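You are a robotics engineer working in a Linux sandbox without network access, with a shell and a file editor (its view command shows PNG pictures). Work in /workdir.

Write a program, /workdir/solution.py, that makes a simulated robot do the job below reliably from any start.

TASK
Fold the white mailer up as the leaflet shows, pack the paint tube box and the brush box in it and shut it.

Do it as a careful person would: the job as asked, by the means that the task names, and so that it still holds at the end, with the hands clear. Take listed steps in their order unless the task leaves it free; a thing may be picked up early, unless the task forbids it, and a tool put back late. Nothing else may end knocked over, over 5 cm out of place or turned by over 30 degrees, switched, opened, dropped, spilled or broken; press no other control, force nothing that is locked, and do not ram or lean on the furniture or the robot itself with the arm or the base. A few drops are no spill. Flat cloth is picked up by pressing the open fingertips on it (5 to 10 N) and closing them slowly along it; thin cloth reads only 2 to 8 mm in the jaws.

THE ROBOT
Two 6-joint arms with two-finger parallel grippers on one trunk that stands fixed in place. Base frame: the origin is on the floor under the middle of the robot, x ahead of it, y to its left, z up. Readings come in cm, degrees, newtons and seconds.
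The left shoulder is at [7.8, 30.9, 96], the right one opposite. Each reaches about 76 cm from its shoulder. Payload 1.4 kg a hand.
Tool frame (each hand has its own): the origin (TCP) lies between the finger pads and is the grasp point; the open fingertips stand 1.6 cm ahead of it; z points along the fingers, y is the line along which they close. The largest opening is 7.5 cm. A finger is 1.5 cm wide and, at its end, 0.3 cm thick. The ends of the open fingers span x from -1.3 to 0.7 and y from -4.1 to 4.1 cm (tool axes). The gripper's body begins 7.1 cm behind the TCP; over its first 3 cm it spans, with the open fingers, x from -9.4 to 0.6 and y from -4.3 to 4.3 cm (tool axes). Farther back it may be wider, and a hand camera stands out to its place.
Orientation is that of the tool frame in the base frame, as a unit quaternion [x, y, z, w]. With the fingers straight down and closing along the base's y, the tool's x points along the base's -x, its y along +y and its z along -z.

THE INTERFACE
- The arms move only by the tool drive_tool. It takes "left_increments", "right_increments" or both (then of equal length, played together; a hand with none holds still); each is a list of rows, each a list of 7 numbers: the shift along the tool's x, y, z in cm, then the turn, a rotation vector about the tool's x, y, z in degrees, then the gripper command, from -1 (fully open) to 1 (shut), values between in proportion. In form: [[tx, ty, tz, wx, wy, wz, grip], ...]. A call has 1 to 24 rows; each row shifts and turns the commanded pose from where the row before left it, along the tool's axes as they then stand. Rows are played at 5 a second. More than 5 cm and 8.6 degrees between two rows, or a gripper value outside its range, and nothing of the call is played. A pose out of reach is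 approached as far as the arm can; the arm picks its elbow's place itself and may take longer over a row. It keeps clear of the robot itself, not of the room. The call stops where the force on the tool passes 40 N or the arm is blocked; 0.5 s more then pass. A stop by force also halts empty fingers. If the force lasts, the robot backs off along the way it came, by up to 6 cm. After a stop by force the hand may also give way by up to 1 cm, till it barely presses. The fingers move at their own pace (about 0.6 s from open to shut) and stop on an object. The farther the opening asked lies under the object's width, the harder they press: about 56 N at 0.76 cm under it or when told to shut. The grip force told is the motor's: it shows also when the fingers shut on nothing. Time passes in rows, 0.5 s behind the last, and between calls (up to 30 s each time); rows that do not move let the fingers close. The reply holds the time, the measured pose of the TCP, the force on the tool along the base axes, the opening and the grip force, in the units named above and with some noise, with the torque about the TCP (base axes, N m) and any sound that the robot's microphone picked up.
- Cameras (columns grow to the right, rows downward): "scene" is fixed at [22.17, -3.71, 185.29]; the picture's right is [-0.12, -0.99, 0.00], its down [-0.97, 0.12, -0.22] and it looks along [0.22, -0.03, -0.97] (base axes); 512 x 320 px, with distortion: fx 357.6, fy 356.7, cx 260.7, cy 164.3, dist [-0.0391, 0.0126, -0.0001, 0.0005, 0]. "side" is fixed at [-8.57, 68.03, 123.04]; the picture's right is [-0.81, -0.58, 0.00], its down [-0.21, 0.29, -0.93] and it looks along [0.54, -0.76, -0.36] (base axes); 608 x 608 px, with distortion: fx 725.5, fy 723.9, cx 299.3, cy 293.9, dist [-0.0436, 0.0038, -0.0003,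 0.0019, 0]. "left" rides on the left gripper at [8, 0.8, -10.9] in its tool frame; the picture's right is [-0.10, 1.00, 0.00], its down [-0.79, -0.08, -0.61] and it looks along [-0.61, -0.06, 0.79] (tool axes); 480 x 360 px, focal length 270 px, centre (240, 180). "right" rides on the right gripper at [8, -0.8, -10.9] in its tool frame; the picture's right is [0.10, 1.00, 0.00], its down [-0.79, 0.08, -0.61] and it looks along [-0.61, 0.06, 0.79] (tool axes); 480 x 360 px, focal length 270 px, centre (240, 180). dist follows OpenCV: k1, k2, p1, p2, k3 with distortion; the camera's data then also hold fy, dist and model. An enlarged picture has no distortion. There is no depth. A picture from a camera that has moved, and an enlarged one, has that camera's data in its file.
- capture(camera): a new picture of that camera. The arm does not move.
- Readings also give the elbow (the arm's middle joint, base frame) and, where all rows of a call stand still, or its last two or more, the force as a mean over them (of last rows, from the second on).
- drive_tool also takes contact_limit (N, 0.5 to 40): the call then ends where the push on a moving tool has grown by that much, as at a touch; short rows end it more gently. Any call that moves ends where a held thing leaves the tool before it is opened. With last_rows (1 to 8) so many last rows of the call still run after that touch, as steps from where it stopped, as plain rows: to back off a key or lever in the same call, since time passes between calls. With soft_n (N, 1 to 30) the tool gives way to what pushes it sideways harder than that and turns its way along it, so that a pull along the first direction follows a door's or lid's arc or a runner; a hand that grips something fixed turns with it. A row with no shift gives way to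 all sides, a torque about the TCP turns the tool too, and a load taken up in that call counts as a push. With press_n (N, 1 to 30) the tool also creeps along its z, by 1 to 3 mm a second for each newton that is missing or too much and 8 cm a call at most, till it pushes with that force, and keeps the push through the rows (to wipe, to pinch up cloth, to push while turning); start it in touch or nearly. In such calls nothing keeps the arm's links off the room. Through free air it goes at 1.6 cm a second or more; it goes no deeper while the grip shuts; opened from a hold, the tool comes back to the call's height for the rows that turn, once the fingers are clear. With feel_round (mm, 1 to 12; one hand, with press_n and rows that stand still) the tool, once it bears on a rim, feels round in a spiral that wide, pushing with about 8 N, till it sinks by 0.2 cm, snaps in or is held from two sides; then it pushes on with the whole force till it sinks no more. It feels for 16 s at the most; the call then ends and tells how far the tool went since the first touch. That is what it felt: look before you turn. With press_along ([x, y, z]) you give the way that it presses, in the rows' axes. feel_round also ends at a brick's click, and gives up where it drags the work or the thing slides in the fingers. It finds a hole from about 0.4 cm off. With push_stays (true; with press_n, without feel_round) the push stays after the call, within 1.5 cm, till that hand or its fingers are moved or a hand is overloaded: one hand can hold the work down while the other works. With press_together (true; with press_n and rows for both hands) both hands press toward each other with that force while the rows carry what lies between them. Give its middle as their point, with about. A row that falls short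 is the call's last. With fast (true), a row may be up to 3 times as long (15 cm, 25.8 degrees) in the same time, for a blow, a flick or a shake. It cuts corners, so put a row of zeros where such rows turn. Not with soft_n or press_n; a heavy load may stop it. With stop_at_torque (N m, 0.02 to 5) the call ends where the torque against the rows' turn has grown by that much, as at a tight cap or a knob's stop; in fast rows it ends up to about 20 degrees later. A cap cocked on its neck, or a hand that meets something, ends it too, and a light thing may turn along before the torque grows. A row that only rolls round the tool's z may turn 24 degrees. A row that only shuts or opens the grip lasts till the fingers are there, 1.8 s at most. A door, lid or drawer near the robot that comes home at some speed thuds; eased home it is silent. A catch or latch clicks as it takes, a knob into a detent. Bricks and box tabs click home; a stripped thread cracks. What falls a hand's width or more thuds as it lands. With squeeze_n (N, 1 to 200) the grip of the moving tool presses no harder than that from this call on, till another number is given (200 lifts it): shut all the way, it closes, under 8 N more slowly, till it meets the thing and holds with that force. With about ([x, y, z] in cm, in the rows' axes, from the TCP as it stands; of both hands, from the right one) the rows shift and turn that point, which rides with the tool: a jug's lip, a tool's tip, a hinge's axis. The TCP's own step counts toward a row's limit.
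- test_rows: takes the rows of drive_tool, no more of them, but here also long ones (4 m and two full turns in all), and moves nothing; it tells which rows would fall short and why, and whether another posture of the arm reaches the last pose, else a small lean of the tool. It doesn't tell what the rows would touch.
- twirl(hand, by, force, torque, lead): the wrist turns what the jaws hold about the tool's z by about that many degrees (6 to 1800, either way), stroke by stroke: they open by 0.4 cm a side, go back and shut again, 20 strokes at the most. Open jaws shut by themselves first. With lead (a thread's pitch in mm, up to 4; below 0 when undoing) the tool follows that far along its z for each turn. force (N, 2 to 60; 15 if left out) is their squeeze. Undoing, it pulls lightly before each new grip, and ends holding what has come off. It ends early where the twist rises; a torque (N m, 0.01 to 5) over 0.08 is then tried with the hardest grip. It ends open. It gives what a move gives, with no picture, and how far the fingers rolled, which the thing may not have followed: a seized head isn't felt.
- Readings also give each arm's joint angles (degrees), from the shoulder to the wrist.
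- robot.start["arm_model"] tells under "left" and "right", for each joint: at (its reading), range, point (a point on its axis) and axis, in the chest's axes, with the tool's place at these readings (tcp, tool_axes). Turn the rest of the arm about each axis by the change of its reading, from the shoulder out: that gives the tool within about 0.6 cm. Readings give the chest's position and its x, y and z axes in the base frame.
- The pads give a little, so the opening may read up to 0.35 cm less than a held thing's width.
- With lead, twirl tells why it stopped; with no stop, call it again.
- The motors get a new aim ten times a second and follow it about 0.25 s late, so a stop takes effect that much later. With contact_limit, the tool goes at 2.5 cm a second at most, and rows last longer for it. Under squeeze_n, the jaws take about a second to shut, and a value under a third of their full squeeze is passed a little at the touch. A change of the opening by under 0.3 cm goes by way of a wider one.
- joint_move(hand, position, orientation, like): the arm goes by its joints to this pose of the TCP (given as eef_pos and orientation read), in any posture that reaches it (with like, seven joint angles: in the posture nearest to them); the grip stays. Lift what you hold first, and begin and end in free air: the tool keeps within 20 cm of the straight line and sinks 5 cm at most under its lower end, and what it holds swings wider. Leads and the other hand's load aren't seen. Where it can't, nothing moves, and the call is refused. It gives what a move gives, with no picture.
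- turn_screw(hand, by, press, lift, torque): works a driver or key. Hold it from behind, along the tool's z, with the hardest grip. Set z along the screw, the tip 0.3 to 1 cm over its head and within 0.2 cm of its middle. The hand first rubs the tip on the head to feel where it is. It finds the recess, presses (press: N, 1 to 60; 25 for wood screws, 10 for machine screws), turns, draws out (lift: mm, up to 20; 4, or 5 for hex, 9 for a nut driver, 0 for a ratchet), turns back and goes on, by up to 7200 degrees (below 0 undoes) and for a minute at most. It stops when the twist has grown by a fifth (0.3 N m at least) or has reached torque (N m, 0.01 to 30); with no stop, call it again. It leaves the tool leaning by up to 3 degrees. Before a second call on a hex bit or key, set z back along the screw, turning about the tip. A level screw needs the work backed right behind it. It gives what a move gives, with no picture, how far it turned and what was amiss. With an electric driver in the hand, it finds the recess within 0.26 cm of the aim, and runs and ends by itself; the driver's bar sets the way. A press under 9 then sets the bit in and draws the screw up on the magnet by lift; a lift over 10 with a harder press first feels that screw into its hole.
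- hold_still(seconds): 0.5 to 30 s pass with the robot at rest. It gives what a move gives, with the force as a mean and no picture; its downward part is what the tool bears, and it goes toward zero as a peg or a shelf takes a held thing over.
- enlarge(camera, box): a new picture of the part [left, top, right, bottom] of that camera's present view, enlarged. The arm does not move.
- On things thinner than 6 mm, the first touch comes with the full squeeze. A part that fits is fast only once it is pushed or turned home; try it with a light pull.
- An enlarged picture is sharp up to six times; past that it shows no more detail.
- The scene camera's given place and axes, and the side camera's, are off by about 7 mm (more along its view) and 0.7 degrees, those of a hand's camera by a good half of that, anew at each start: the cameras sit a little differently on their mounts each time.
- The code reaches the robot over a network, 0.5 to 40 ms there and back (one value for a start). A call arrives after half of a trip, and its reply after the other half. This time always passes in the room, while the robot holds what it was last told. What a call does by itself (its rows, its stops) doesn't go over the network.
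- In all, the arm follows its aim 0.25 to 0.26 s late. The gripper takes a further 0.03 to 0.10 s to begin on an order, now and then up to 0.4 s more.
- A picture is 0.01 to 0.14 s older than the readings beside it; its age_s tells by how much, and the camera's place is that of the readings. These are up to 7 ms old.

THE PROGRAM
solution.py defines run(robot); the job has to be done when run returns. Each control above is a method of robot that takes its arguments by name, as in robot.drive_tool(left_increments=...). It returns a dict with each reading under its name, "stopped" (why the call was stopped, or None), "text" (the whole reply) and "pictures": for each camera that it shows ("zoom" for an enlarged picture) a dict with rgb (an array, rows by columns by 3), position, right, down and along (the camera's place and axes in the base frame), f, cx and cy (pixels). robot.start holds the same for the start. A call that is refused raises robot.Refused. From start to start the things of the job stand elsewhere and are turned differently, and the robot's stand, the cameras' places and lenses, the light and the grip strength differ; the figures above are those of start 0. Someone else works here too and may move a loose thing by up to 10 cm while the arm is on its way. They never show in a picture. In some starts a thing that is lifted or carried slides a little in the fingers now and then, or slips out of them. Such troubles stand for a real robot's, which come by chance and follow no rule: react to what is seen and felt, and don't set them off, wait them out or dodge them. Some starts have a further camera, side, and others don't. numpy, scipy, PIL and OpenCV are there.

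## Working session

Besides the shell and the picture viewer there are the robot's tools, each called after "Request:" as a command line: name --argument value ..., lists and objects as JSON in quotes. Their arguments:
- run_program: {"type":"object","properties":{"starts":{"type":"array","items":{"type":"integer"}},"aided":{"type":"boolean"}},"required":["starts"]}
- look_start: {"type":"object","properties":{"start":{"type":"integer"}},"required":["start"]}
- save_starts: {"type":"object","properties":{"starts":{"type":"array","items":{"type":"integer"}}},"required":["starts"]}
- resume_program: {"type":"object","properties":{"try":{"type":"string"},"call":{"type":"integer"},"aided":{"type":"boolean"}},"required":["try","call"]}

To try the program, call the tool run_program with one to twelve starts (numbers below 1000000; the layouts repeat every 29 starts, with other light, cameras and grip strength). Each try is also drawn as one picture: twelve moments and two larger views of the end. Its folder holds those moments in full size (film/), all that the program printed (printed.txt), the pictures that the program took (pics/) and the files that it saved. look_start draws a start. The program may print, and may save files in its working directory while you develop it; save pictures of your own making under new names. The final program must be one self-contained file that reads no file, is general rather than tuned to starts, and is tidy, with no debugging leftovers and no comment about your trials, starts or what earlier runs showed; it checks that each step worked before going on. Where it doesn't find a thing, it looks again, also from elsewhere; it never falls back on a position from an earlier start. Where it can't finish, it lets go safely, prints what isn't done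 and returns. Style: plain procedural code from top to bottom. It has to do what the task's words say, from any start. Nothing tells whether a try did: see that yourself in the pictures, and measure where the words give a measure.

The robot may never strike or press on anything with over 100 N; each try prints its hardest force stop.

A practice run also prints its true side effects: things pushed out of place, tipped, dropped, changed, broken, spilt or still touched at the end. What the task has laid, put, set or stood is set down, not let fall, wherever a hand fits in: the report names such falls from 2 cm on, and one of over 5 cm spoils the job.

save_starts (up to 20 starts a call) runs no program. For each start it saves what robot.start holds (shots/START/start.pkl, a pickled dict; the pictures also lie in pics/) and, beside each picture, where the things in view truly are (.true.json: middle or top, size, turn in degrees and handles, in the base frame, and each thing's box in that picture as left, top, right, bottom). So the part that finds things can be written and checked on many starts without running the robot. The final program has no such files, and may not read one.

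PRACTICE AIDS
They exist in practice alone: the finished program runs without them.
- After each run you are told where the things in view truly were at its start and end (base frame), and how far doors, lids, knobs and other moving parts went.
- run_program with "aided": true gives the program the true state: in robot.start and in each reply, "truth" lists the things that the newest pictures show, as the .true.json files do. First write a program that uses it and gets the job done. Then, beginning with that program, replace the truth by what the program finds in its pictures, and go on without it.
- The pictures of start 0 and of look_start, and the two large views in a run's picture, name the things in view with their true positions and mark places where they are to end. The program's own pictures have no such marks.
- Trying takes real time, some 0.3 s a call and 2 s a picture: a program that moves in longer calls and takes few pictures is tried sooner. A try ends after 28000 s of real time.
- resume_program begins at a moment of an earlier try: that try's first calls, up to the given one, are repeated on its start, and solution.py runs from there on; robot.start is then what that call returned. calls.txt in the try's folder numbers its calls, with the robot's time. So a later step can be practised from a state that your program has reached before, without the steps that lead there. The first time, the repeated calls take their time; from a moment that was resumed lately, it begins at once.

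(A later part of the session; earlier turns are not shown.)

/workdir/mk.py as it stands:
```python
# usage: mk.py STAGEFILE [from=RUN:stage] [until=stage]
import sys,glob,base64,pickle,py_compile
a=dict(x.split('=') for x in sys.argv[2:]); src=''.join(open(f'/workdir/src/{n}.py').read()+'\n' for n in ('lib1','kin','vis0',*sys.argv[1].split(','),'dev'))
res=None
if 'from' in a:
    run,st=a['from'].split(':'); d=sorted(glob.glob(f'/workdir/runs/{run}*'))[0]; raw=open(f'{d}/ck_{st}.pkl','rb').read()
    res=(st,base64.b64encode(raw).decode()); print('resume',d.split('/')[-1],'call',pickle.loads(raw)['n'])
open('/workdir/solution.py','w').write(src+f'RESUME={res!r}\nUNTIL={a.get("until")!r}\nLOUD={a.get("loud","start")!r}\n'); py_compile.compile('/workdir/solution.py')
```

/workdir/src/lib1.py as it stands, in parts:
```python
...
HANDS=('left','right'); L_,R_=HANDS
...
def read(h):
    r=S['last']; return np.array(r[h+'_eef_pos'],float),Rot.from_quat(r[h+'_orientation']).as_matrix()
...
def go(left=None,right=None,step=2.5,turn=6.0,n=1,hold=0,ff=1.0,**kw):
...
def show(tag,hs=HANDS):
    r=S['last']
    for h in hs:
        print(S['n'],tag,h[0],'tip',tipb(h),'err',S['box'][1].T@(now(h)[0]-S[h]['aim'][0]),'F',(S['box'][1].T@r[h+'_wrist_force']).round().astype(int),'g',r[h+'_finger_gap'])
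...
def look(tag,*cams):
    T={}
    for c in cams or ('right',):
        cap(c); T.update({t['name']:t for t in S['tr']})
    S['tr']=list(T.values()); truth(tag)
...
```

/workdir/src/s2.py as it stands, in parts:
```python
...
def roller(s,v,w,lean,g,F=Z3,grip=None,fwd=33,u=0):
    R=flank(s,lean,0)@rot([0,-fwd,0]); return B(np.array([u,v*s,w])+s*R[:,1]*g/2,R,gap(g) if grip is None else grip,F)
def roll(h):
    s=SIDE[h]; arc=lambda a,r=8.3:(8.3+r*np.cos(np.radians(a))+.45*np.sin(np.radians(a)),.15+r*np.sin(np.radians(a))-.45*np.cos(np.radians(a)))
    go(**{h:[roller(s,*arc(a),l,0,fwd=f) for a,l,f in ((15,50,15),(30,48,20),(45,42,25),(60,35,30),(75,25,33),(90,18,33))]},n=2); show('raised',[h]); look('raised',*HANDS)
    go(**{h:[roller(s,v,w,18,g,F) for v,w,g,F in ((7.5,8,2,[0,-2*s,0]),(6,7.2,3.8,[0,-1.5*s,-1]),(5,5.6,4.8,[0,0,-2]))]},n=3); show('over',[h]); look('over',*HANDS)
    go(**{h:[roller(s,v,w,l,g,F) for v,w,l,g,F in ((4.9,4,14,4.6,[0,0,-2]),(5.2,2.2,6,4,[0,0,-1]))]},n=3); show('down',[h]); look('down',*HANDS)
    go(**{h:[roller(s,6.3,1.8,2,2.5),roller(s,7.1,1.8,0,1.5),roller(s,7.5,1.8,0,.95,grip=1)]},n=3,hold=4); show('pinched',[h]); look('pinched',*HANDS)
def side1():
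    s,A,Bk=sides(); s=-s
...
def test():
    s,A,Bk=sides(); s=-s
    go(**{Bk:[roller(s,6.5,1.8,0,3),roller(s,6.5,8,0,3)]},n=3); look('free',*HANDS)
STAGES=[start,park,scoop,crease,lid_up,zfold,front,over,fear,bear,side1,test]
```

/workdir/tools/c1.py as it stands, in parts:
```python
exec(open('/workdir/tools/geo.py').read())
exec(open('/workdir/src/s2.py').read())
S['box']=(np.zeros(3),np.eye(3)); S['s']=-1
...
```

```bash
cd /workdir; cat src/kin.py src/vis0.py; cat tools/dry.py; cat tools/geo.py; cat tools/mont.py; cat p.sh; ls runs | tail -3; ls runs/041*; ls runs/041*/pics | tail -30
```

```text
LIM=np.array([[-148,173],[-88,118],[2,175],[-88,88],[2,178],[-118,118]],float)
def ik(h,p,R):
    s=1 if h=='left' else -1
    W=np.asarray(p,float)-4.45*R[:,0]-16.62*R[:,2]-[6,30*s,96]
    yaw=np.arctan2(W[1],W[0]); e=np.array([np.cos(yaw),np.sin(yaw),0]); n=np.array([-e[1],e[0],0])
    z=R[:,2]; a=np.arctan2(z@e,z[2])%(2*np.pi); d=np.sin(a)*e+[0,0,np.cos(a)]
    r,hh=(W-7.4*d)@e-2.0,(W-7.4*d)[2]
    L=np.hypot(r,hh); c=(L*L-26.4**2-25.22**2)/(2*26.4*25.22)
    el=np.arccos(np.clip(c,-1,1))
    q2=np.arctan2(r,hh)-np.arctan2(25.22*np.sin(el),26.4+25.22*np.cos(el))
    q4=np.degrees(el)+13.77; q2=np.degrees(q2)
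    x0=np.cross(n,d); q7=np.degrees(np.arctan2(R[:,0]@np.cross(z,x0),R[:,0]@x0))
    q=np.array([-s*np.degrees(yaw),q2,q4,np.degrees(a)-q2-q4,90+s*np.degrees(np.arcsin(z@n)),-s*q7])
    m=min((q-LIM[:,0]).min(),(LIM[:,1]-q).min(),(51.62-L)*10)
    return q,m
def fk(h,q):
    s=1 if h=='left' else -1
    yaw=np.radians(-s*q[0]); e=np.array([np.cos(yaw),np.sin(yaw),0]); n=np.array([-e[1],e[0],0])
    way=lambda a:np.sin(np.radians(a))*e+[0,0,np.cos(np.radians(a))]
    d=way(q[1]+q[2]+q[3]); W=np.array([6,30*s,96])+2*e+26.4*way(q[1])+25.22*way(q[1]+q[2]-13.77)+7.4*d
    b=np.radians(s*(q[4]-90)); z=np.cos(b)*d+np.sin(b)*n
    x=rot(-s*q[5]*z)@np.cross(n,d); R=np.stack([x,np.cross(z,x),z],1)
    return W+4.45*x+16.62*z,R
from scipy.optimize import least_squares
def mirror(P): return [(u,-v) for u,v in P[::-1]]
def both(P): return P+mirror(P)
EAR=[(4.75,8.0),(4.75,11.55),(5.15,11.95),(7.5,11.95),(8.95,9.45),(9.02,8.0)]
PANELS={'floor':(None,None,None,both([(-4.4,8.3),(4.4,8.3)])),
 'front':('floor',(-4.4,0),(0,1),both([(-8.2,0.2),(-8.5,0.8),(-9.27,1.08),(-9.27,8.0),(-4.4,8.0)])),
 'back':('floor',(4.4,0),(0,-1),both([(4.4,8.0),(9.3,8.0)])),
 'lid':('back',(9.3,0),(0,-1),both([(9.3,7.27),(17.8,7.27)])),
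 'tuck':('lid',(17.8,0),(0,-1),both([(17.8,6.73),(19.9,6.73),(20.7,6.6),(21.4,6.1),(21.9,5.4),(22.05,4.6)]))}
for _s,_n in ((1,'L'),(-1,'R')):
    _f=(lambda P:P) if _s>0 else mirror
    PANELS['fear'+_n]=('front',(0,8.0*_s),(_s,0),_f([(-u,v) for u,v in EAR[::-1]]))
    PANELS['bear'+_n]=('back',(0,8.0*_s),(_s,0),_f(EAR))
    PANELS['outer'+_n]=('floor',(0,8.3*_s),(_s,0),_f([(-4.4,8.3),(-4.53,9.0),(-4.53,13.25),(4.53,13.25),(4.53,9.0),(4.4,8.3)]))
    PANELS['top'+_n]=('outer'+_n,(0,13.25*_s),(_s,0),_f([(-4.12,13.25),(-4.1,13.9),(4.1,13.9),(4.12,13.25)]))
    PANELS['inner'+_n]=('top'+_n,(0,13.9*_s),(_s,0),_f([(-4.1,13.9),(-3.8,18.55),(-1.1,18.55),(-0.85,18.85),(0.85,18.85),(1.1,18.55),(3.8,18.55),(4.1,13.9)]))
    PANELS['wing'+_n]=('lid',(0,7.27*_s),(_s,0),_f([(9.55,7.27),(9.62,7.75),(9.95,8.5),(10.5,9.25),(11.2,9.95),(12.1,10.6),(13.1,11.2),(15.7,11.2),(17.05,7.27)]))
SLOTS=[[(-1.08,7.88),(-1.08,7.42),(1.08,7.42),(1.08,7.88)]]
SLOTS.append(mirror(SLOTS[0]))
def place(ang):
    T={'floor':(np.eye(3),np.array([0,0,.15]))}
    for k,(par,pt,ax,_) in PANELS.items():
        if par:
            R,t=T[par]; Q=rot(np.array([*ax,0.])*ang.get(k,0)); c=np.array([*pt,0.])
            T[k]=(R@Q,t+R@(c-Q@c))
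    return T
def inside(P,q):
    P=np.array(P); a=P[:,None]; b=np.roll(P,-1,0)[:,None]
    cr=(a[...,1]>q[:,1])!=(b[...,1]>q[:,1])
    x=a[...,0]+(q[:,1]-a[...,1])*(b[...,0]-a[...,0])/np.where(cr,b[...,1]-a[...,1],1)
    return (cr&(q[:,0]<x)).sum(0)%2==1
def samples(step=0.35):
    out={}
    for k,(par,_,_,P) in PANELS.items():
        rows=[]
        for Q in [P]+(SLOTS if par is None else []):
            Q=np.array(Q,float)
            for a,b in zip(Q,np.roll(Q,-1,0)):
                L=np.linalg.norm(b-a); d=(b-a)/L; n=max(1,int(L/step))
                for t in (np.arange(n)+.5)/n:
                    if L>1.2 and min(t,1-t)*L<.2: continue
                    rows.append([*(a+t*(b-a)),-d[1],d[0]])
        rows=np.array(rows); free=np.ones(len(rows),bool)
        for k2 in PANELS:
            if k2!=k and (PANELS[k2][0]==k or par==k2): free&=~inside(PANELS[k2][3],rows[:,:2]+.05*rows[:,2:])
        out[k]=rows[free]
    return out
EDGES=samples()
def seen_edges(ang,eye,names=None):
    T=place(ang); P=[];N=[];K=[];F=[]
    for k in names or PANELS:
        R,t=T[k]; e=EDGES[k]
        if not len(e): continue
        face=.15*np.sign((R.T@(eye-t))[2])
        f=np.c_[e[:,:2],np.full(len(e),face)]; p=f@R.T+t; ok=np.ones(len(e),bool)
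        for k2 in PANELS:
            if k2==k: continue
            R2,t2=T[k2]; a=R2.T@(eye-t2); b=(p-t2)@R2
            for w in (-.14,.14):
                s=(w-a[2])/(b[:,2]-a[2]+1e-9)
                ok&=~((s>0)&(s<.995)&inside(PANELS[k2][3],(a+s[:,None]*(b-a))[:,:2]))
        P.append(p[ok]);N.append(np.c_[e[ok,2:],np.zeros(ok.sum())]@R.T);K+=[k]*ok.sum();F.append(f[ok])
    return np.vstack(P),np.vstack(N),np.array(K),np.vstack(F)
def grab(im,q):
    return cv2.remap(im,(q[...,0]-.5).astype(np.float32),(q[...,1]-.5).astype(np.float32),cv2.INTER_LINEAR,borderMode=cv2.BORDER_CONSTANT,borderValue=np.nan)
def cam_in(c,o,Rb):
    d=dict(c); d['position']=Rb.T@(c['position']-o)
    for k in ('right','down','along'): d[k]=Rb.T@c[k]
    return d
def nudged(c,x,piv):
    Q=rot(x[3:6]); d=dict(c); d['position']=piv+Q@(c['position']-piv)+x[:3]
    for k in ('right','down','along'): d[k]=Q@c[k]
    return d
def fit_cam(c,ang,piv,names=None,ranges=(30,20,12,8,5,3,3),prior=(1,1,1,4,4,4),x0=None):
    im=c['rgb'].astype(np.float32); g=cv2.GaussianBlur(im[...,0]*.6+im[...,2]*.4,(0,0),.7)
    white=np.percentile(g,97)
    x=np.zeros(6) if x0 is None else np.array(x0,float)
    for r in ranges:
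        cc=nudged(c,x,piv); P,N,K,_=seen_edges(ang,cc['position'],names)
        ok=(P-cc['position'])@cc['along']>2; P,N=P[ok],N[ok]
        q=proj(cc,P); t=proj(cc,P+.05*np.cross(N,[0,0,1])+1e-4)-q; n=proj(cc,P+.05*N)-q
        n=np.c_[-t[:,1],t[:,0]]*np.sign(-t[:,1]*n[:,0]+t[:,0]*n[:,1])[:,None]; n/=np.linalg.norm(n,axis=1)[:,None]
        s=np.arange(-r-2,r+2.01,.5); pr=grab(g,q[:,None]+s[None,:,None]*n[:,None])
        d=np.nan_to_num(pr[:,:-4]-pr[:,4:]); d*=np.nan_to_num(pr[:,:-4])>.6*white
        d=np.minimum(d,1e3)*(1-.5*np.abs(s[2:-2])/r)
        j=d.argmax(1).clip(1,d.shape[1]-2); i=np.arange(len(j)); best=d[i,j]
        off=s[2:-2][j]+.25*(d[i,j-1]-d[i,j+1])/(d[i,j-1]+d[i,j+1]-2*best-1e-6)
        ok=(best>.08*white)&(np.abs(off)<r)&(np.nan_to_num(pr[i,np.minimum(j+9,len(s)-1)])>.33*white)|(best>.1*white)&(r<6)&(np.abs(off)<r)&(np.nan_to_num(pr[:,-1])>.3*white)
        P,n,m=P[ok],n[ok],(q+off[:,None]*n)[ok]
        sc=max(.5,r/6)
        def res(x):
            e=((proj(nudged(c,x,piv),P)-m)*n).sum(1)/sc
            return np.r_[e/np.sqrt(1+np.abs(e))*.5,x/np.array(prior)]
        x=least_squares(res,x,max_nfev=15).x
    e=((proj(nudged(c,x,piv),P)-m)*n).sum(1)
    return x,nudged(c,x,piv),(len(e),float(np.mean(np.abs(e)<1)),float(np.median(np.abs(e)))),m
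def draw(c,ang,up=2,pts=None):
    im=cv2.resize(c['rgb'],None,fx=up,fy=up,interpolation=cv2.INTER_CUBIC)
    P=seen_edges(ang,c['position'])[0]; P=P[(P-c['position'])@c['along']>2]
    for q in proj(c,P): cv2.circle(im,(int(q[0]*up),int(q[1]*up)),1,(255,0,0),-1)
    if pts is not None:
        for q in pts: cv2.circle(im,(int(q[0]*up),int(q[1]*up)),1,(0,0,255),-1)
    return im
def apexes(c,p,R):
    g=c['rgb'][...,1].astype(np.float32); out=[]
    for y in (-3.85,3.85):
        q=proj(c,p+R@[.6,y,1.3]); x0,y0=int(q[0])-30,int(q[1])-30
        w=cv2.resize(g[y0:y0+70,x0:x0+60],None,fx=5,fy=5,interpolation=cv2.INTER_CUBIC)
        th=(np.percentile(w[-60:],20)+np.percentile(w[:100],25))/2
        for it in range(3):
            n,lab=cv2.connectedComponents((w<th).astype(np.uint8))
            k=np.bincount(lab[-1],minlength=n); k[0]=0; r,cc=np.nonzero(lab==k.argmax())
            top=r.min(); col=cc[r<top+8].mean()
            if top<25 or k.max()==0: return None
            th=(np.percentile(w[top-25:top+10,max(0,int(col)-25):int(col)+25],35)+np.median(w[r[r<top+40],cc[r<top+40]]))/2
        out.append([x0+(col+.5)/5,y0+top/5])
    return np.array(out)
APEX=np.array([.6,3.86,1.3])
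def mount(c,p,R):
    m=apexes(c,p,R)
    if m is None: return None
    P=p+(APEX*[[1,-1,1],[1,1,1]])@R.T
    s=least_squares(lambda x:(proj(c,P-R@x)-m).ravel(),np.zeros(3))
    return s.x,np.abs(s.fun).max()
# dry run of solution.py against a kinematic stand-in: reach, hand-hand, trunk and table clearances per call
import sys
exec(open('/workdir/tools/geo.py').read())
def where():
    f=sys._getframe()
    while f and not (f.f_back and f.f_back.f_code.co_name=='run'): f=f.f_back
    return '%s:%d'%(f.f_code.co_name,f.f_lineno-f.f_code.co_firstlineno)
class Fake:
    class Refused(Exception): pass
    def __init__(s,n):
        s.start=pickle.load(open(f'/workdir/shots/{n}/start.pkl','rb')); s.start['truth']=json.load(open(f'/workdir/shots/{n}/pics/000_scene.true.json'))['things']
        s.P={h:[np.array(s.start[h+'_eef_pos']),Rot.from_quat(s.start[h+'_orientation']).as_matrix(),7.5] for h in HANDS}; s.n=0; s.log=[]
    def reply(s):
        r={'stopped':None,'text':'','truth':s.start['truth'],'clock':0}
        for h,(p,R,g) in s.P.items(): r.update({h+'_eef_pos':p,h+'_orientation':Rot.from_matrix(R).as_quat(),h+'_finger_gap':g,h+'_wrist_force':np.zeros(3),h+'_grip_force':0})
        return r
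    def drive_tool(s,**kw):
        s.n+=1; w={'hh':(99,''),'body':99,'table':99,'reach':(99,)}
        for i in range(max(len(kw.get(h+'_increments',[])) for h in HANDS)):
            for h in HANDS:
                if h+'_increments' in kw:
                    r=np.array(kw[h+'_increments'][i]); p,R,g=s.P[h]; assert np.linalg.norm(r[:3])<=5 and np.linalg.norm(r[3:6])<=8.6,r
                    s.P[h]=[p+R@r[:3],R@rot(r[3:6]),(1-r[6])*3.75]
                    w['body']=min(w['body'],hand_body(h,*s.P[h])); w['table']=min(w['table'],hand_table(h,*s.P[h])); w['reach']=min(w['reach'],(lambda q:(round(q[1]),h,i,q[0].round().tolist()))(ik(h,*s.P[h][:2])))
            w['hh']=min(w['hh'],hand_hand(s.P['left'],s.P['right']))
        if w['hh'][0]<2 or w['body']<2 or w['table']<.5 or w['reach'][0]<4: print('  !!',where(),'hh %.1f %s'%w['hh'],'body %.1f table %.1f reach %s'%(w['body'],w['table'],w['reach']))
        s.log.append({h:tuple(v) for h,v in s.P.items()})
        return s.reply()
    def hold_still(s,**k): s.n+=1; return s.reply()
    def capture(s,camera): s.n+=1; return dict(s.reply(),pictures={camera:s.start['pictures'][camera]})
if __name__=='__main__':
    G={}; exec(open('/workdir/solution.py').read(),G); G['print']=lambda *a,**k:None; G['KP']=1e9; G['RESUME']=None; G['S']['dry']=0; tb=G['true_box']; G['true_box']=lambda:(tb(),G['S'].update(dry=1)); G['angle']=lambda n:G['S'].get('dry_angle',60); G['checkpoint']=lambda n:print('==',n); G['calib']=lambda h,*a,**k:G['S'][h].update(mount=np.zeros(3))
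    G['run'](Fake(int(sys.argv[1]) if sys.argv[1:] else 0))
import json,glob,sys,os
for f in ('lib1','kin','vis0'): exec(open(f'/workdir/src/{f}.py').read())
from scipy.spatial import ConvexHull
def load(path):
    c=json.load(open(path[:-4]+'.json'))
    for k in ('position','right','down','along'): c[k]=np.array(c[k],float)
    c['rgb']=cv2.imread(path)[:,:,::-1].copy()
    return c
def save(name,ims,cols=2):
    if not isinstance(ims,list): ims=[ims]
    h=max(i.shape[0] for i in ims); w=max(i.shape[1] for i in ims); cols=min(cols,len(ims))
    M=np.full((h*((len(ims)+cols-1)//cols),w*cols,3),255,np.uint8)
    for k,i in enumerate(ims): M[k//cols*h:k//cols*h+i.shape[0],k%cols*w:k%cols*w+i.shape[1]]=i
    cv2.imwrite('/workdir/v/'+name+'.png',M[:,:,::-1])
def boxv(x,y,z): return np.array([[a,b,c] for a in x for b in y for c in z],float)
def cyl(a,b,r,n=10):
    a,b=np.array(a,float),np.array(b,float); F=frame(b-a,x=[.3,.5,.8]); t=np.arange(n)*2*np.pi/n
    ring=r*(np.cos(t)[:,None]*F[:,0]+np.sin(t)[:,None]*F[:,1]); return np.vstack([a+ring,b+ring])
def hand_parts(h,g):
    P={}
    lev=[(1.45,-.6,.25),(-.85,-2.6,.5),(-4,-5.5,1.5),(-6,-9.4,2.),(-7.1,-9.4,2.)]
    for s in (1,-1):
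        for i,(a,b) in enumerate(zip(lev,lev[1:])):
            P['f%+d_%d'%(s,i)]=np.array([[x,s*(g/2+y),z] for z,x0,t in (a,b) for x in (x0,.6) for y in (0,t)])
    P['body']=boxv((-9.4,.6),(-4.3,4.3),(-10.1,-7.1))
    P['motor']=cyl((-4.45,0,-10.1),(-4.45,0,-19),3.2)
    s=SIDE[h]; ax=frame([-.61,-.06*s,.79],y=[-.1*s,1,0]); cam=np.array([8,.8*s,-10.9])
    P['cam']=boxv((-1.4,1.4),(-1.4,1.4),(-2.8,0))@ax.T+cam
    P['boom']=cyl((-2,0,-13),cam-1.4*ax[:,2],.6,6)
    return P
def arm_parts(h,p,R):
    q,m=ik(h,p,R); s=SIDE[h]; yaw=np.radians(-s*q[0]); e=np.array([np.cos(yaw),np.sin(yaw),0])
    way=lambda a:np.sin(np.radians(a))*e+[0,0,np.cos(np.radians(a))]
    A=np.array([6,30*s,96])+2*e; E=A+26.4*way(q[1]); V=E+25.22*way(q[1]+q[2]-13.77); W=V+7.4*way(q[1]+q[2]+q[3])
    return {'upper':cyl(A,E,3.2),'fore':cyl(E,V,3.2),'wrist':cyl(V,W,3.5),'block':cyl(W,W+10.5*way(q[1]+q[2]+q[3]-90),3.2)}
def parts(h,p,R,g,arm=True):
    P={k:p+v@R.T for k,v in hand_parts(h,g).items()}
    if arm: P.update(arm_parts(h,p,R))
    return P
def wire(im,c,P,col,up=1):
    for v in P.values():
        if ((v-c['position'])@c['along']).min()<1: continue
        q=proj(c,v)*up; cv2.polylines(im,[cv2.convexHull(q.astype(np.float32)).astype(np.int32)],True,col,1,cv2.LINE_AA)
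    return im
from functools import lru_cache
def surf(v,step=.6):
    H=ConvexHull(v); out=[v]
    for t in H.simplices:
        a,b,c=v[t]; n=int(max(np.linalg.norm(b-a),np.linalg.norm(c-a),np.linalg.norm(c-b))/step)+1
        i,j=np.mgrid[:n+1,:n+1]; k=i+j<=n; out.append(a+i[k,None]/n*(b-a)+j[k,None]/n*(c-a))
    p=np.vstack(out); return p[np.unique(np.round(p/(step*.7)),axis=0,return_index=True)[1]]
@lru_cache(None)
def hand_geo(h,g):
    P=hand_parts(h,g); pts=[np.vstack([v,surf(v,.25 if k.endswith('_0') else .45 if k[0]=='f' else .8)]) for k,v in P.items()]
    return np.vstack(pts),np.concatenate([[k]*len(p) for k,p in zip(P,pts)]),{k:np.unique(ConvexHull(v).equations.round(5),axis=0) for k,v in P.items()}
def seg_of(h,p,R):
    q,m=ik(h,p,R); s=SIDE[h]; yaw=np.radians(-s*q[0]); e=np.array([np.cos(yaw),np.sin(yaw),0])
    way=lambda a:np.sin(np.radians(a))*e+[0,0,np.cos(np.radians(a))]
    A=np.array([6,30*s,96])+2*e; E=A+26.4*way(q[1]); V=E+25.22*way(q[1]+q[2]-13.77); d=way(q[1]+q[2]+q[3]); W=V+7.4*d
    out=way(q[1]+q[2]+q[3]-90)
    return np.array([V,(V+W)/2,W,W+4*out,W+7.5*out,V+(E-V)*.25,V+(E-V)*.5])
def hand_hand(A,Bb):
    (pa,Ra,ga),(pb,Rb,gb)=A,Bb
    Pa,Na,_=hand_geo('left',round(ga,1)); Pb,Nb,Eb=hand_geo('right',round(gb,1))
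    X=(pa+Pa@Ra.T-pb)@Rb; best=(99,'')
    for k,E in Eb.items():
        d=(X@E[:,:3].T+E[:,3]).max(1); i=d.argmin()
        if d[i]<best[0]: best=(d[i],Na[i]+'/'+k)
    wa,wb=seg_of('left',pa,Ra),seg_of('right',pb,Rb)
    for w,P,nm in ((wa,pb+Pb[::3]@Rb.T,'wristL'),(wb,pa+Pa[::3]@Ra.T,'wristR')):
        d=np.linalg.norm(w[:,None]-P,axis=2).min()-3.6
        if d<best[0]: best=(d,nm)
    d=np.linalg.norm(wa[:,None]-wb,axis=2).min()-7.2
    return (d,'wrists') if d<best[0] else best
def hand_body(h,p,R,g):
    P=np.vstack([p+hand_geo(h,round(g,1))[0][::2]@R.T]); d=np.maximum(P[:,0]-13,np.abs(P[:,2]-90.5)-1.5).min()
    w=seg_of(h,p,R); return min(d,(np.hypot(np.maximum(w[:,0]-13,0),np.maximum(np.abs(w[:,2]-90.5)-1.5,0))-3.6).min())
def hand_table(h,p,R,g):
    P,N,_=hand_geo(h,round(g,1)); z=(p+P@R.T)[:,2]-74; k=np.array([not n.endswith('_0') for n in N]); return z[k].min()
def hand_card(h,p,R,g,ang,o,Rb,skip=()):
    P,N,_=hand_geo(h,round(g,1)); X=(p+P@R.T-o)@Rb; out={}
    for k,(Rk,t) in place(ang).items():
        if k in skip: continue
        Y=(X-t)@Rk; Q=np.array(PANELS[k][3]); near=(np.abs(Y[:,2])<2)&(Y[:,:2]>Q.min(0)-2).all(1)&(Y[:,:2]<Q.max(0)+2).all(1)
        if not near.any(): continue
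        Y=Y[near]; a=Q[:,None]; e=np.roll(Q,-1,0)[:,None]-a
        s=(((Y[:,:2]-a)*e).sum(2)/(e*e).sum(2)).clip(0,1); d2=np.linalg.norm(Y[:,:2]-a-s[...,None]*e,axis=2).min(0)
        d2=np.where(inside(Q,Y[:,:2]),-d2,d2); dz=np.abs(Y[:,2])-.15
        d=np.where((d2>0)&(dz>0),np.hypot(d2,dz),np.maximum(d2,dz)); i=d.argmin(); out[k]=(round(float(d[i]),2),N[near][i])
    W=(seg_of(h,p,R)-o)@Rb
    for k,(Rk,t) in place(ang).items():
        if k in skip: continue
        Y=(W-t)@Rk; Q=np.array(PANELS[k][3]); a=Q[:,None]; e=np.roll(Q,-1,0)[:,None]-a
        s=(((Y[:,:2]-a)*e).sum(2)/(e*e).sum(2)).clip(0,1); d2=np.linalg.norm(Y[:,:2]-a-s[...,None]*e,axis=2).min(0)
        d=np.hypot(np.where(inside(Q,Y[:,:2]),0,d2),Y[:,2]).min()-3.6
        if d<out.get(k,(2,))[0]: out[k]=(round(float(d),2),'wrist')
    return {k:(v[0],str(v[1])) for k,v in out.items()}
def check(tag,ang,x=44,yaw=0,y=0,lim=1.5,**T):
    o,Rb=np.array([x,y,74.]),rot([0,0,yaw]); P={}; s=tag
    for h,(tip,R,g) in T.items():
        S[h]={'cal':np.zeros(12)}; R=Rb@R; tip=o+Rb@np.array(tip,float); P[h]=(tip-R@TIP,R,g)
        s+=' | %s room %.1f tab %.1f '%(h[0],room(h,tip,R),hand_table(h,*P[h]))+' '.join('%s:%.1f(%s)'%(k,*v) for k,v in hand_card(h,*P[h],ang,o,Rb).items() if v[0]<lim)
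    if len(P)==2: s+=' | hh %.1f %s'%hand_hand(P['left'],P['right'])
    print(s); return P,ang,o,Rb
def render(hands,ang,o,Rb,eye,at=(0,0,4),f=1100,size=(480,400),extra=()):
    eye=o+Rb@np.array(eye,float); F=frame(o+Rb@np.array(at,float)-eye,y=[0.001,0,-1]); W,H=size
    c=dict(position=eye,right=F[:,0],down=F[:,1],along=F[:,2],f=f,cx=W/2,cy=H/2)
    im=np.full((H,W,3),(150,190,150),np.float32); zb=np.full((H,W),1e9); yy,xx=np.mgrid[:H,:W]
    ray=np.stack([(xx-W/2)/f,(yy-H/2)/f,np.ones((H,W))],-1)@F.T
    def poly(V,col,edge=False):
        if ((V-eye)@F[:,2]).min()<3: return
        n=np.cross(V-V.mean(0),np.roll(V,-1,0)-V.mean(0)).sum(0)
        if np.linalg.norm(n)<1e-9: return
        n=unit(n); q=np.round(proj(c,V)*16).astype(np.int32); x0,y0=np.clip(q.min(0)//16-1,0,[W,H]); x1,y1=np.clip(q.max(0)//16+2,0,[W,H])
        if x1<=x0 or y1<=y0: return
        m=np.zeros((y1-y0,x1-x0),np.uint8); qq=[q-[x0*16,y0*16]]; cv2.fillPoly(m,qq,1,shift=4)
        if edge: cv2.polylines(m,qq,True,2,1,shift=4)
        z=((V[0]-eye)@n)/(ray[y0:y1,x0:x1]@n+1e-9); k=(m>0)&(z<zb[y0:y1,x0:x1])&(z>0)
        zb[y0:y1,x0:x1][k]=z[k]; sh=.55+.45*abs(n@unit([-.4,.3,.85])); im[y0:y1,x0:x1][k]=np.array(col)*sh; im[y0:y1,x0:x1][k&(m==2)]=60
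    for k,(R,t) in place(ang).items():
        for w in (-.15,.15): poly(o+(np.c_[np.array(PANELS[k][3]),np.full(len(PANELS[k][3]),w)]@R.T+t)@Rb.T,(255,250,235) if w>0 else (235,215,170),True)
    todo=[(v,(90,120,255) if h=='left' else (255,110,90)) for h,(p,R,g) in hands.items() for v in parts(h,p,R,g).values()]+list(extra)
    for v,col in todo:
        Hh=ConvexHull(v)
        for t,e in zip(Hh.simplices,Hh.equations):
            if e[:3]@eye+e[3]>0: poly(v[t],col)
    return im.clip(0,255).astype(np.uint8)
import sys
from PIL import Image, ImageDraw
def mont(files,out,cols=3,scale=1.0,label=True):
    ims=[Image.open(f).convert('RGB') for f in files]
    ims=[i.resize((int(i.width*scale),int(i.height*scale)),Image.LANCZOS) for i in ims]
    w=max(i.width for i in ims);h=max(i.height for i in ims)
    rows=(len(ims)+cols-1)//cols
    M=Image.new('RGB',(w*cols,h*rows))
    for k,i in enumerate(ims):
        M.paste(i,((k%cols)*w,(k//cols)*h))
        if label:
            d=ImageDraw.Draw(M); t='/'.join(files[k].replace('/pics','').split('/')[-2:])[:-4]
            d.rectangle([(k%cols)*w,(k//cols)*h,(k%cols)*w+6*len(t)+4,(k//cols)*h+12],fill=(0,0,0))
            d.text(((k%cols)*w+2,(k//cols)*h),t,fill=(255,255,0))
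    M.save(out)
if __name__=='__main__':
    mont(sys.argv[4:],sys.argv[1],int(sys.argv[2]),float(sys.argv[3]))
d=$(ls -d runs/* | tail -1); echo $d; n=$(wc -c < $d/printed.txt); k=$((n-2300)); [ $k -gt 0 ] && head -c $k $d/printed.txt | tail -c ${1:-6000}
039_start0
040_start0
041_start0
calls.txt
ck_bear.pkl
ck_crease.pkl
ck_fear.pkl
ck_front.pkl
ck_lid_up.pkl
ck_over.pkl
ck_park.pkl
ck_scoop.pkl
ck_side1.pkl
ck_start.pkl
ck_test.pkl
ck_zfold.pkl
film
film.png
log.txt
pics
printed.txt
solution.py
118_right.json
118_right.png
120_right.json
120_right.png
121_left.json
121_left.png
125_right.json
125_right.png
126_left.json
126_left.png
128_left.json
128_left.png
129_right.json
129_right.png
131_left.json
131_left.png
132_right.json
132_right.png
134_left.json
134_left.png
135_right.json
135_right.png
138_left.json
138_left.png
139_right.json
139_right.png
141_left.json
141_left.png
142_right.json
142_right.png
```

```bash
cd /workdir; cat runs/041*/log.txt | cut -c1-220
```

```text
== start at call 0, t=0
8 parked  @41.1 -4.9 74.1 y-1 t0
== park at call 8, t=15
17 held Rin=23 Rtop=16 @40.5 -4.8 74.2 y-1 t0
== scoop at call 17, t=31
22 down back=12 Rin=23 Rtop=13 @39.1 -4.0 74.2 y0 t0
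26 pressed back=12 Rin=23 Rtop=14 @39.1 -4.0 74.1 y0 t0
30 free back=12 Rin=11 Rtop=5 @39.1 -4.0 74.1 y0 t0
== crease at call 30, t=46
34 gripped r tip [ 4.5 -1.7 11.3] err [ 0.1 -0.2 -0. ] F [1 0 0] g 0.22
36 gripped back=88 @39.0 -4.0 74.2 y-1 t0
== lid_up at call 36, t=58
43 fold r tip [-3.4 -1.4  7.4] err [1.  0.2 1.4] F [-6 -3 14] g 0.21
45 fold back=140 lid=-4 Rbe=-7 Rin=11 Rtop=5 @39.8 -3.6 74.1 y1 t0
48 fold back=142 lid=-5 Rbe=-11 Rin=11 Rtop=5 @39.8 -3.5 74.1 y1 t0
52 lifted back=82 Rtop=5 @38.3 -4.1 74.9 y0 t7
55 station back=83 lid=4 Rin=11 Rtop=5 @41.9 -4.0 74.2 y-8 t0
55 station r tip [ 5.5 -2.  10.9] err [-0.4 -0.4 -0.4] F [ 0 -1 13] g 0.21
== zfold at call 55, t=106
58 lifted back=77 @41.1 -4.0 77.8 y-7 t5
63 up back=100 front=84 Lout=3 lid=6 @41.1 -4.1 75.5 y-7 t19
66 creased back=82 front=41 lid=6 @40.9 -4.1 74.3 y-7 t2
== front at call 66, t=121
(92 r4.2 T4)(99 r3.7 T5)(106 r3.6 T5)(118 r3.6 T6)(135 r3.9 T6)(140 r3.8 T7)(143 r3.8 T8)(144 r3.8 T8)75 over l tip [-1.6  3.2  2.6] err [-0.5  0.2  0.4] F [-8  2  9] g 0.01
77 over back=87 front=143 Lfe=-12 @40.8 -4.2 74.1 y-6 t0
80 over back=87 front=146 Lfe=-23 @40.9 -4.2 74.1 y-7 t0
83 rest back=87 front=88 Lfe=-10 Rfe=-10 @40.9 -4.2 74.1 y-7 t0
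== over at call 83, t=160
85 wrapped l tip [-4.1  5.6  2.7] err [0.2 0.2 0. ] F [-1  1  1] g 4.37
86 wrapped back=89 front=78 Lfe=131 @41.1 -4.3 74.1 y-7 t0
87 pinched l tip [-4.3  5.3  2.7] err [ 0.1 -0.1  0.1] F [1 2 2] g 0.62
90 rest back=89 front=83 Lfe=92 @41.1 -4.3 74.2 y-6 t0
== fear at call 90, t=172
93 wrapped l tip [3.9 5.7 2.2] err [-0.3  0.3 -0.2] F [-3  2  0] g 4.38
94 wrapped back=83 front=83 Lbe=140 Lfe=92 @40.7 -4.4 74.2 y-4 t1
95 pinched l tip [3.8 5.7 2.2] err [-0.6  0.3 -0.3] F [-2  1  0] g 0.49
98 rest back=85 front=83 Lbe=92 Lfe=92 @40.8 -4.4 74.2 y-5 t0
== bear at call 98, t=190
101 lifted back=78 front=83 Lbe=92 Lfe=92 @40.0 -4.5 76.3 y-3 t2
105 under back=83 front=83 Lbe=92 Lfe=92 Lin=4 Lout=7 Ltop=5 lid=4 @40.0 -5.1 74.2 y-4 t0
106 raised l tip [-0.   9.2  8.3] err [-0.   0.4 -0.1] F [-1  3  0] g 0.0
108 raised back=82 front=83 Lbe=92 Lfe=92 Lin=5 Lout=82 Ltop=6 lid=4 @40.0 -5.1 74.2 y-4 t0
109 over l tip [-0.   7.1  4.9] err [-0.  -0.1  0.1] F [ 1 -1  2] g 4.77
111 over back=82 front=83 Lbe=92 Lfe=92 Lin=12 Lout=89 Ltop=78 lid=4 @40.0 -5.1 74.1 y-4 t0
112 down l tip [0.3 6.5 2.6] err [ 0.3 -0.7  0.6] F [-1  0  2] g 4.02
114 down back=82 front=83 Lbe=91 Lfe=90 Lin=39 Lout=88 Ltop=92 lid=4 @40.0 -5.1 74.1 y-4 t0
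115 pinched l tip [0.4 8.  2.3] err [ 0.4 -0.   0.5] F [ 1 -1  3] g 0.82
117 pinched back=82 front=83 Lbe=89 Lfe=89 Lin=111 Lout=90 Ltop=69 lid=4 @40.0 -5.1 74.1 y-4 t0
== side1 at call 117, t=209
120 free back=83 front=83 Lbe=88 Lfe=88 Lin=60 Lout=50 Ltop=49 lid=5 @40.0 -5.1 74.2 y-4 t1
== test at call 120, t=210
```

```bash
cd /workdir; python3 tools/mont.py v/m.png 3 0.9 runs/041*/pics/{131_left,134_left,138_left,132_right,135_right,139_right}.png; ls runs/041*/film; tail -12 runs/041*/calls.txt
```

```text
00_0s.png
01_11s.png
02_20s.png
03_37s.png
04_50s.png
05_62s.png
06_101s.png
07_115s.png
08_128s.png
09_177s.png
10_198s.png
11_211s.png
109 203.5 s drive_tool
110 203.6 s capture
111 203.6 s capture
112 205.4 s drive_tool
113 205.4 s capture
114 205.5 s capture
115 208.6 s drive_tool
116 208.7 s capture
117 208.7 s capture
118 210.5 s drive_tool
119 210.5 s capture
120 210.5 s capture
```

View /workdir/v/m.png

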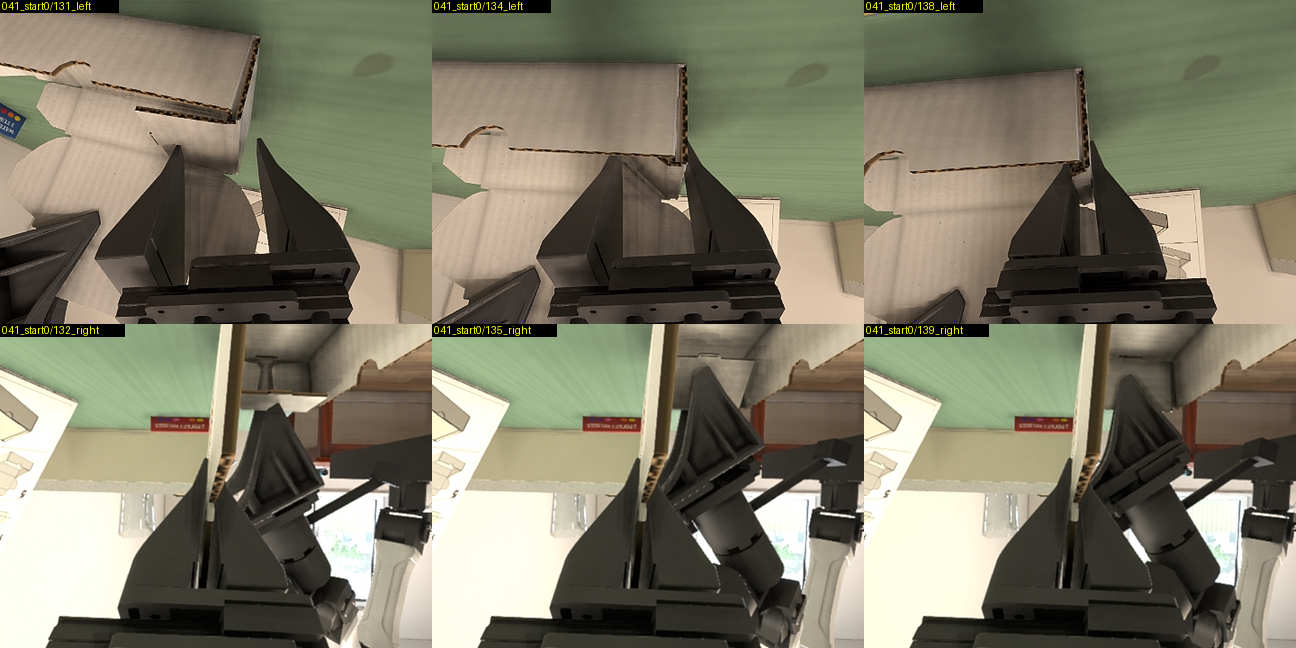

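```bash
cd /workdir; python3 - <<'E'
import cv2,numpy as np,glob
o=[]
for n in ('135_right','139_right','142_right'):
    im=cv2.imread(glob.glob(f'runs/041*/pics/{n}.png')[0])[0:130,230:400]
    o.append(cv2.resize(im[::-1,::-1],None,fx=2.6,fy=2.6,interpolation=cv2.INTER_CUBIC))
cv2.imwrite('v/m.png',np.hstack(o))
E
```

```text
(no output)
```

View /workdir/v/m.png

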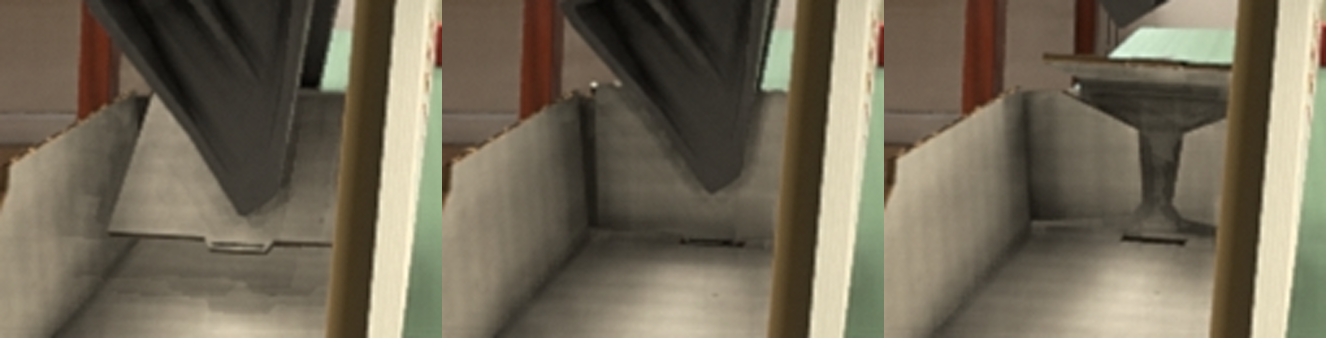

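```bash
cd /workdir; python3 - <<'E'
s=open('src/s2.py').read()
s=s.replace("""    go(**{h:[roller(s,6.3,1.8,2,2.5),roller(s,7.1,1.8,0,1.5),roller(s,7.5,1.8,0,.95,grip=1)]},n=3,hold=4); show('pinched',[h]); look('pinched',*HANDS)
""","""    go(**{h:[roller(s,6.3,2.4,2,2.5),roller(s,7.1,2.4,0,1.5)]},n=3,hold=1); show('near',[h]); look('near',*HANDS)
    go(**{h:[roller(s,7.5,2.4,0,.95,grip=1)]},n=3,hold=4,squeeze_n=8); show('pinched',[h]); look('pinched',*HANDS)
    go(**{h:[roller(s,7.5,1.6,0,.95,[0,0,-8],grip=1)]},n=3,hold=2); show('dragged',[h]); look('dragged',*HANDS)
""")
s=s.replace("""    go(**{Bk:[roller(s,6.5,1.8,0,3),roller(s,6.5,8,0,3)]},n=3); look""","""    go(**{Bk:[roller(s,6.5,1.8,0,3),roller(s,6.5,8,0,3)]},n=3,squeeze_n=200); look""")
open('src/s2.py','w').write(s)
E
python3 mk.py s2 from=041:bear loud=side1
```

```text
resume 041_start0 call 98
```

Request:
resume_program --try "041_start0" --call 98 --aided true

```text
start 0: the program ran to its end; ended at 213 s after 28 calls; force stops 0; side effects: none; picture: runs/042_start0/film.png
truly, at the start (base frame, cm): white mailer middle [41.1, -4.9, 74.1], turned -91.0 degrees; paint tube box middle [55.9, -25.3, 76.0], turned -133.0 degrees; white mailer inside top [41.5, -4.9, 74.3], turned -91.0 degrees; brush box middle [56.6, 11.4, 75.5], turned -61.0 degrees; white mailer right inner wall middle [40.9, -21.2, 74.1], turned to 0.0 degrees (shut 90.0, open 0.0); white mailer left inner wall middle [41.3, 11.4, 74.1], turned to -0.0 degrees (shut 90.0, open 0.0); white mailer left wall top middle [41.2, 8.7, 74.1], turned to -0.0 degrees (shut 90.0, open 0.0); white mailer right wall top middle [40.9, -18.5, 74.1], turned to -0.0 degrees (shut 90.0, open 0.0)
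truly, at the end (base frame, cm): white mailer middle [42.8, -4.6, 74.2], turned -101.0 degrees; paint tube box middle [53.2, -36.5, 76.0], turned -180.0 degrees; white mailer inside top [43.1, -4.7, 74.4], turned -101.0 degrees; brush box middle [53.3, 28.8, 75.5], turned 1.0 degrees; white mailer right outer wall middle [40.6, -15.2, 74.2], turned to 0.5 degrees (shut 90.0, open 0.0); white mailer left outer wall middle [44.9, 6.0, 74.2], turned to 0.1 degrees (shut 90.0, open 0.0); white mailer right wall top middle [40.1, -17.9, 74.3], turned to 5.3 degrees (shut 90.0, open 0.0); white mailer right back ear middle [47.4, -15.6, 74.3], turned to 0.0 degrees (shut 90.0, open 0.0); white mailer right front ear middle [34.3, -13.0, 74.3], turned to 0.1 degrees (shut 90.0, open 0.0); white mailer left wall top middle [45.4, 8.7, 74.2], turned to 0.0 degrees (shut 90.0, open 0.0); white mailer left front ear middle [38.1, 6.4, 74.4], turned to 1.1 degrees (shut 90.0, open 0.0); white mailer back wall middle [49.5, -6.0, 74.3], turned to 4.0 degrees (shut 90.0, open 0.0); white mailer front wall middle [36.1, -3.3, 74.3], turned to 0.1 degrees (shut 90.0, open 0.0); white mailer right inner wall middle [39.6, -20.5, 75.1], turned to 13.1 degrees (shut 90.0, open 0.0); white mailer left back ear middle [51.2, 3.7, 74.3], turned to 1.0 degrees (shut 90.0, open 0.0); white mailer left inner wall middle [46.0, 11.4, 74.2], turned to -0.0 degrees (shut 90.0, open 0.0)
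truly, parts that move: white mailer right inner wall turns from 90 (shut) to 0 (open) degrees: 0 at the start, 0 to 30.3 on the way, 13.1 at the end; white mailer left inner wall turns from 90 (shut) to 0 (open) degrees: -0 at the start, -0.1 to -0 on the way, -0 at the end; white mailer left wall top turns from 90 (shut) to 0 (open) degrees: -0 at the start, -0.1 to 0.1 on the way, 0 at the end; white mailer right wall top turns from 90 (shut) to 0 (open) degrees: -0 at the start, -0 to 16.4 on the way, 5.3 at the end; white mailer left lid wing turns from 90 (shut) to 0 (open) degrees: 0 at the start, 0 to 0.8 on the way, 0.8 at the end; white mailer left back ear turns from 90 (shut) to 0 (open) degrees: 0 at the start, 0 to 1.1 on the way, 1 at the end; white mailer right lid wing turns from 90 (shut) to 0 (open) degrees: 0 at the start, 0 to 1.4 on the way, 1.3 at the end; white mailer right back ear turns from 90 (shut) to 0 (open) degrees: 0 at the start, 0 to 0 on the way, 0 at the end
101 lifted back=4 Rtop=5 @42.7 -4.4 74.3 y-12 t2
105 under back=4 Rin=13 Rtop=5 @42.7 -4.4 74.3 y-12 t2
106 raised l tip [-0.2  8.7  8.5] err [-0.2 -0.1  0.1] F [-2  2  0] g 0.01
108 raised back=4 Rin=13 Rtop=5 @42.7 -4.4 74.3 y-12 t2
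109 over l tip [-1.3  7.8  3.6] err [-1.3  0.5 -1.2] F [-1  0  0] g 4.79
111 over back=4 Rin=13 Rtop=5 @42.7 -4.4 74.3 y-12 t2
112 down l tip [-0.6  7.3  1.5] err [-0.6  0.2 -0.5] F [0 1 1] g 4.01
114 down back=4 Rin=13 Rtop=5 @42.7 -4.4 74.3 y-12 t2
115 near l tip [-0.1  7.8  2.4] err [-0.1 -0.1 -0. ] F [-1  1  0] g 1.5
117 near back=4 Rin=13 Rtop=5 @42.7 -4.4 74.3 y-12 t2
118 pinched l tip [-0.   8.1  2.3] err [-0.   0.1 -0.1] F [0 0 0] g 0.0
120 pinched back=4 Rin=13 Rtop=5 @42.7 -4.4 74.3 y-12 t2
121 dragged l tip [-1.8  8.6  0.5] err [-1.8  0.6 -1.1] F [-1  1  7] g 0.0
123 dragged back=4 Rin=13 Rtop=5 @42.6 -4.4 74.2 y-12 t0
126 free back=4 Rin=13 Rtop=5 @42.8 -4.6 74.2 y-11 t1
```

```bash
cd /workdir; python3 mk.py s2 loud=side1
```

```text
(no output)
```

Request:
run_program --starts '[0]' --aided true

```text
start 0: the program crashed; ended at 50 s after 31 calls; force stops 1, the hardest at 40 N; side effects: mailer is still touched; picture: runs/043_start0/film.png
truly, at the start (base frame, cm): white mailer middle [41.1, -4.9, 74.1], turned -91.0 degrees; paint tube box middle [55.9, -25.3, 76.0], turned -133.0 degrees; white mailer inside top [41.5, -4.9, 74.3], turned -91.0 degrees; brush box middle [56.6, 11.4, 75.5], turned -61.0 degrees; white mailer right inner wall middle [40.9, -21.2, 74.1], turned to 0.0 degrees (shut 90.0, open 0.0); white mailer left inner wall middle [41.3, 11.4, 74.1], turned to -0.0 degrees (shut 90.0, open 0.0); white mailer left wall top middle [41.2, 8.7, 74.1], turned to -0.0 degrees (shut 90.0, open 0.0); white mailer right wall top middle [40.9, -18.5, 74.1], turned to -0.0 degrees (shut 90.0, open 0.0)
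truly, at the end (base frame, cm): white mailer middle [39.0, -4.3, 74.2], turned -90.0 degrees; paint tube box middle [52.9, -36.7, 76.0], turned -180.0 degrees; white mailer inside top [39.4, -4.3, 74.3], turned -90.0 degrees; brush box middle [53.0, 28.8, 75.5], turned 0.0 degrees; white mailer left outer wall middle [39.1, 6.5, 74.2], turned to 0.3 degrees (shut 90.0, open 0.0); white mailer tuck flap middle [58.7, -4.4, 76.4], turned to 0.6 degrees (shut 90.0, open 0.0); white mailer left front ear middle [32.4, 5.6, 74.3], turned to 1.2 degrees (shut 90.0, open 0.0); white mailer right lid wing middle [52.4, -13.3, 75.5], turned to 0.6 degrees (shut 90.0, open 0.0); white mailer left wall top middle [39.1, 9.3, 74.2], turned to 0.3 degrees (shut 90.0, open 0.0); white mailer lid middle [52.5, -4.4, 75.5], turned to -0.6 degrees (shut 90.0, open 0.0); white mailer front wall middle [32.2, -4.3, 74.3], turned to 0.6 degrees (shut 90.0, open 0.0); white mailer left back ear middle [45.7, 5.5, 74.5], turned to 1.2 degrees (shut 90.0, open 0.0); white mailer left inner wall middle [39.1, 12.0, 74.2], turned to 0.1 degrees (shut 90.0, open 0.0); white mailer back wall middle [45.8, -4.3, 74.5], turned to 9.1 degrees (shut 90.0, open 0.0); white mailer right back ear middle [45.6, -14.2, 74.5], turned to 0.0 degrees (shut 90.0, open 0.0); white mailer left lid wing middle [52.5, 4.5, 75.5], turned to 0.9 degrees (shut 90.0, open 0.0)
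truly, parts that move: white mailer right inner wall turns from 90 (shut) to 0 (open) degrees: 0 at the start, 0 to 6 on the way, 1.7 at the end; white mailer left inner wall turns from 90 (shut) to 0 (open) degrees: -0 at the start, -0.1 to 0.1 on the way, 0.1 at the end; white mailer left wall top turns from 90 (shut) to 0 (open) degrees: -0 at the start, -0 to 0.3 on the way, 0.3 at the end; white mailer right wall top turns from 90 (shut) to 0 (open) degrees: -0 at the start, -0 to 31.5 on the way, 15.3 at the end; white mailer left lid wing turns from 90 (shut) to 0 (open) degrees: 0 at the start, 0 to 0.9 on the way, 0.9 at the end; white mailer left back ear turns from 90 (shut) to 0 (open) degrees: 0 at the start, 0 to 1.2 on the way, 1.2 at the end; white mailer right lid wing turns from 90 (shut) to 0 (open) degrees: 0 at the start, 0 to 0.7 on the way, 0.6 at the end; white mailer right back ear turns from 90 (shut) to 0 (open) degrees: 0 at the start, 0 to 0 on the way, 0 at the end
31 TEXT ['stopped in row 13 (right hand): the force on the tool passed its limit at 40 N (the readings are from after the stop); the commanded pose is now the measured one']
Traceback (most recent call last):
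  File "solution.py", line 465, in run
    f(); checkpoint(f.__name__)
    ~^^
  File "solution.py", line 370, in lid_up
    go(**{A:[about(t,Z3,Z3,[0,7*s,6]),about(t,Z3,Z3,[0,3.5*s,0]),t]})
    ~~^^^^^^^^^^^^^^^^^^^^^^^^^^^^^^^^^^^^^^^^^^^^^^^^^^^^^^^^^^^^^^^
  File "solution.py", line 78, in go
    assert S.get('may_stop')
           ~~~~~^^^^^^^^^^^^
AssertionError
```

```bash
cd /workdir; cat runs/043*/log.txt | cut -c1-200; ls runs/043*/film
```

```text
== start at call 0, t=0
8 parked  @41.1 -4.9 74.1 y-1 t0
== park at call 8, t=16
17 held Rin=4 Rout=6 Rtop=29 @40.4 -5.5 74.2 y-2 t1
== scoop at call 17, t=32
22 down back=11 Rin=3 Rout=6 Rtop=30 @39.0 -4.2 74.2 y0 t0
26 pressed back=11 Rin=2 Rout=6 Rtop=30 @39.0 -4.2 74.1 y0 t0
30 free back=11 Rtop=15 @39.0 -4.2 74.1 y0 t0
== crease at call 30, t=47
31 TEXT ['stopped in row 13 (right hand): the force on the tool passed its limit at 40 N (the readings are from after the stop); the commanded pose is now the measured one']
00_0s.png
01_6s.png
02_12s.png
03_12s.png
04_16s.png
05_21s.png
06_27s.png
07_35s.png
08_42s.png
09_42s.png
10_50s.png
11_50s.png
```

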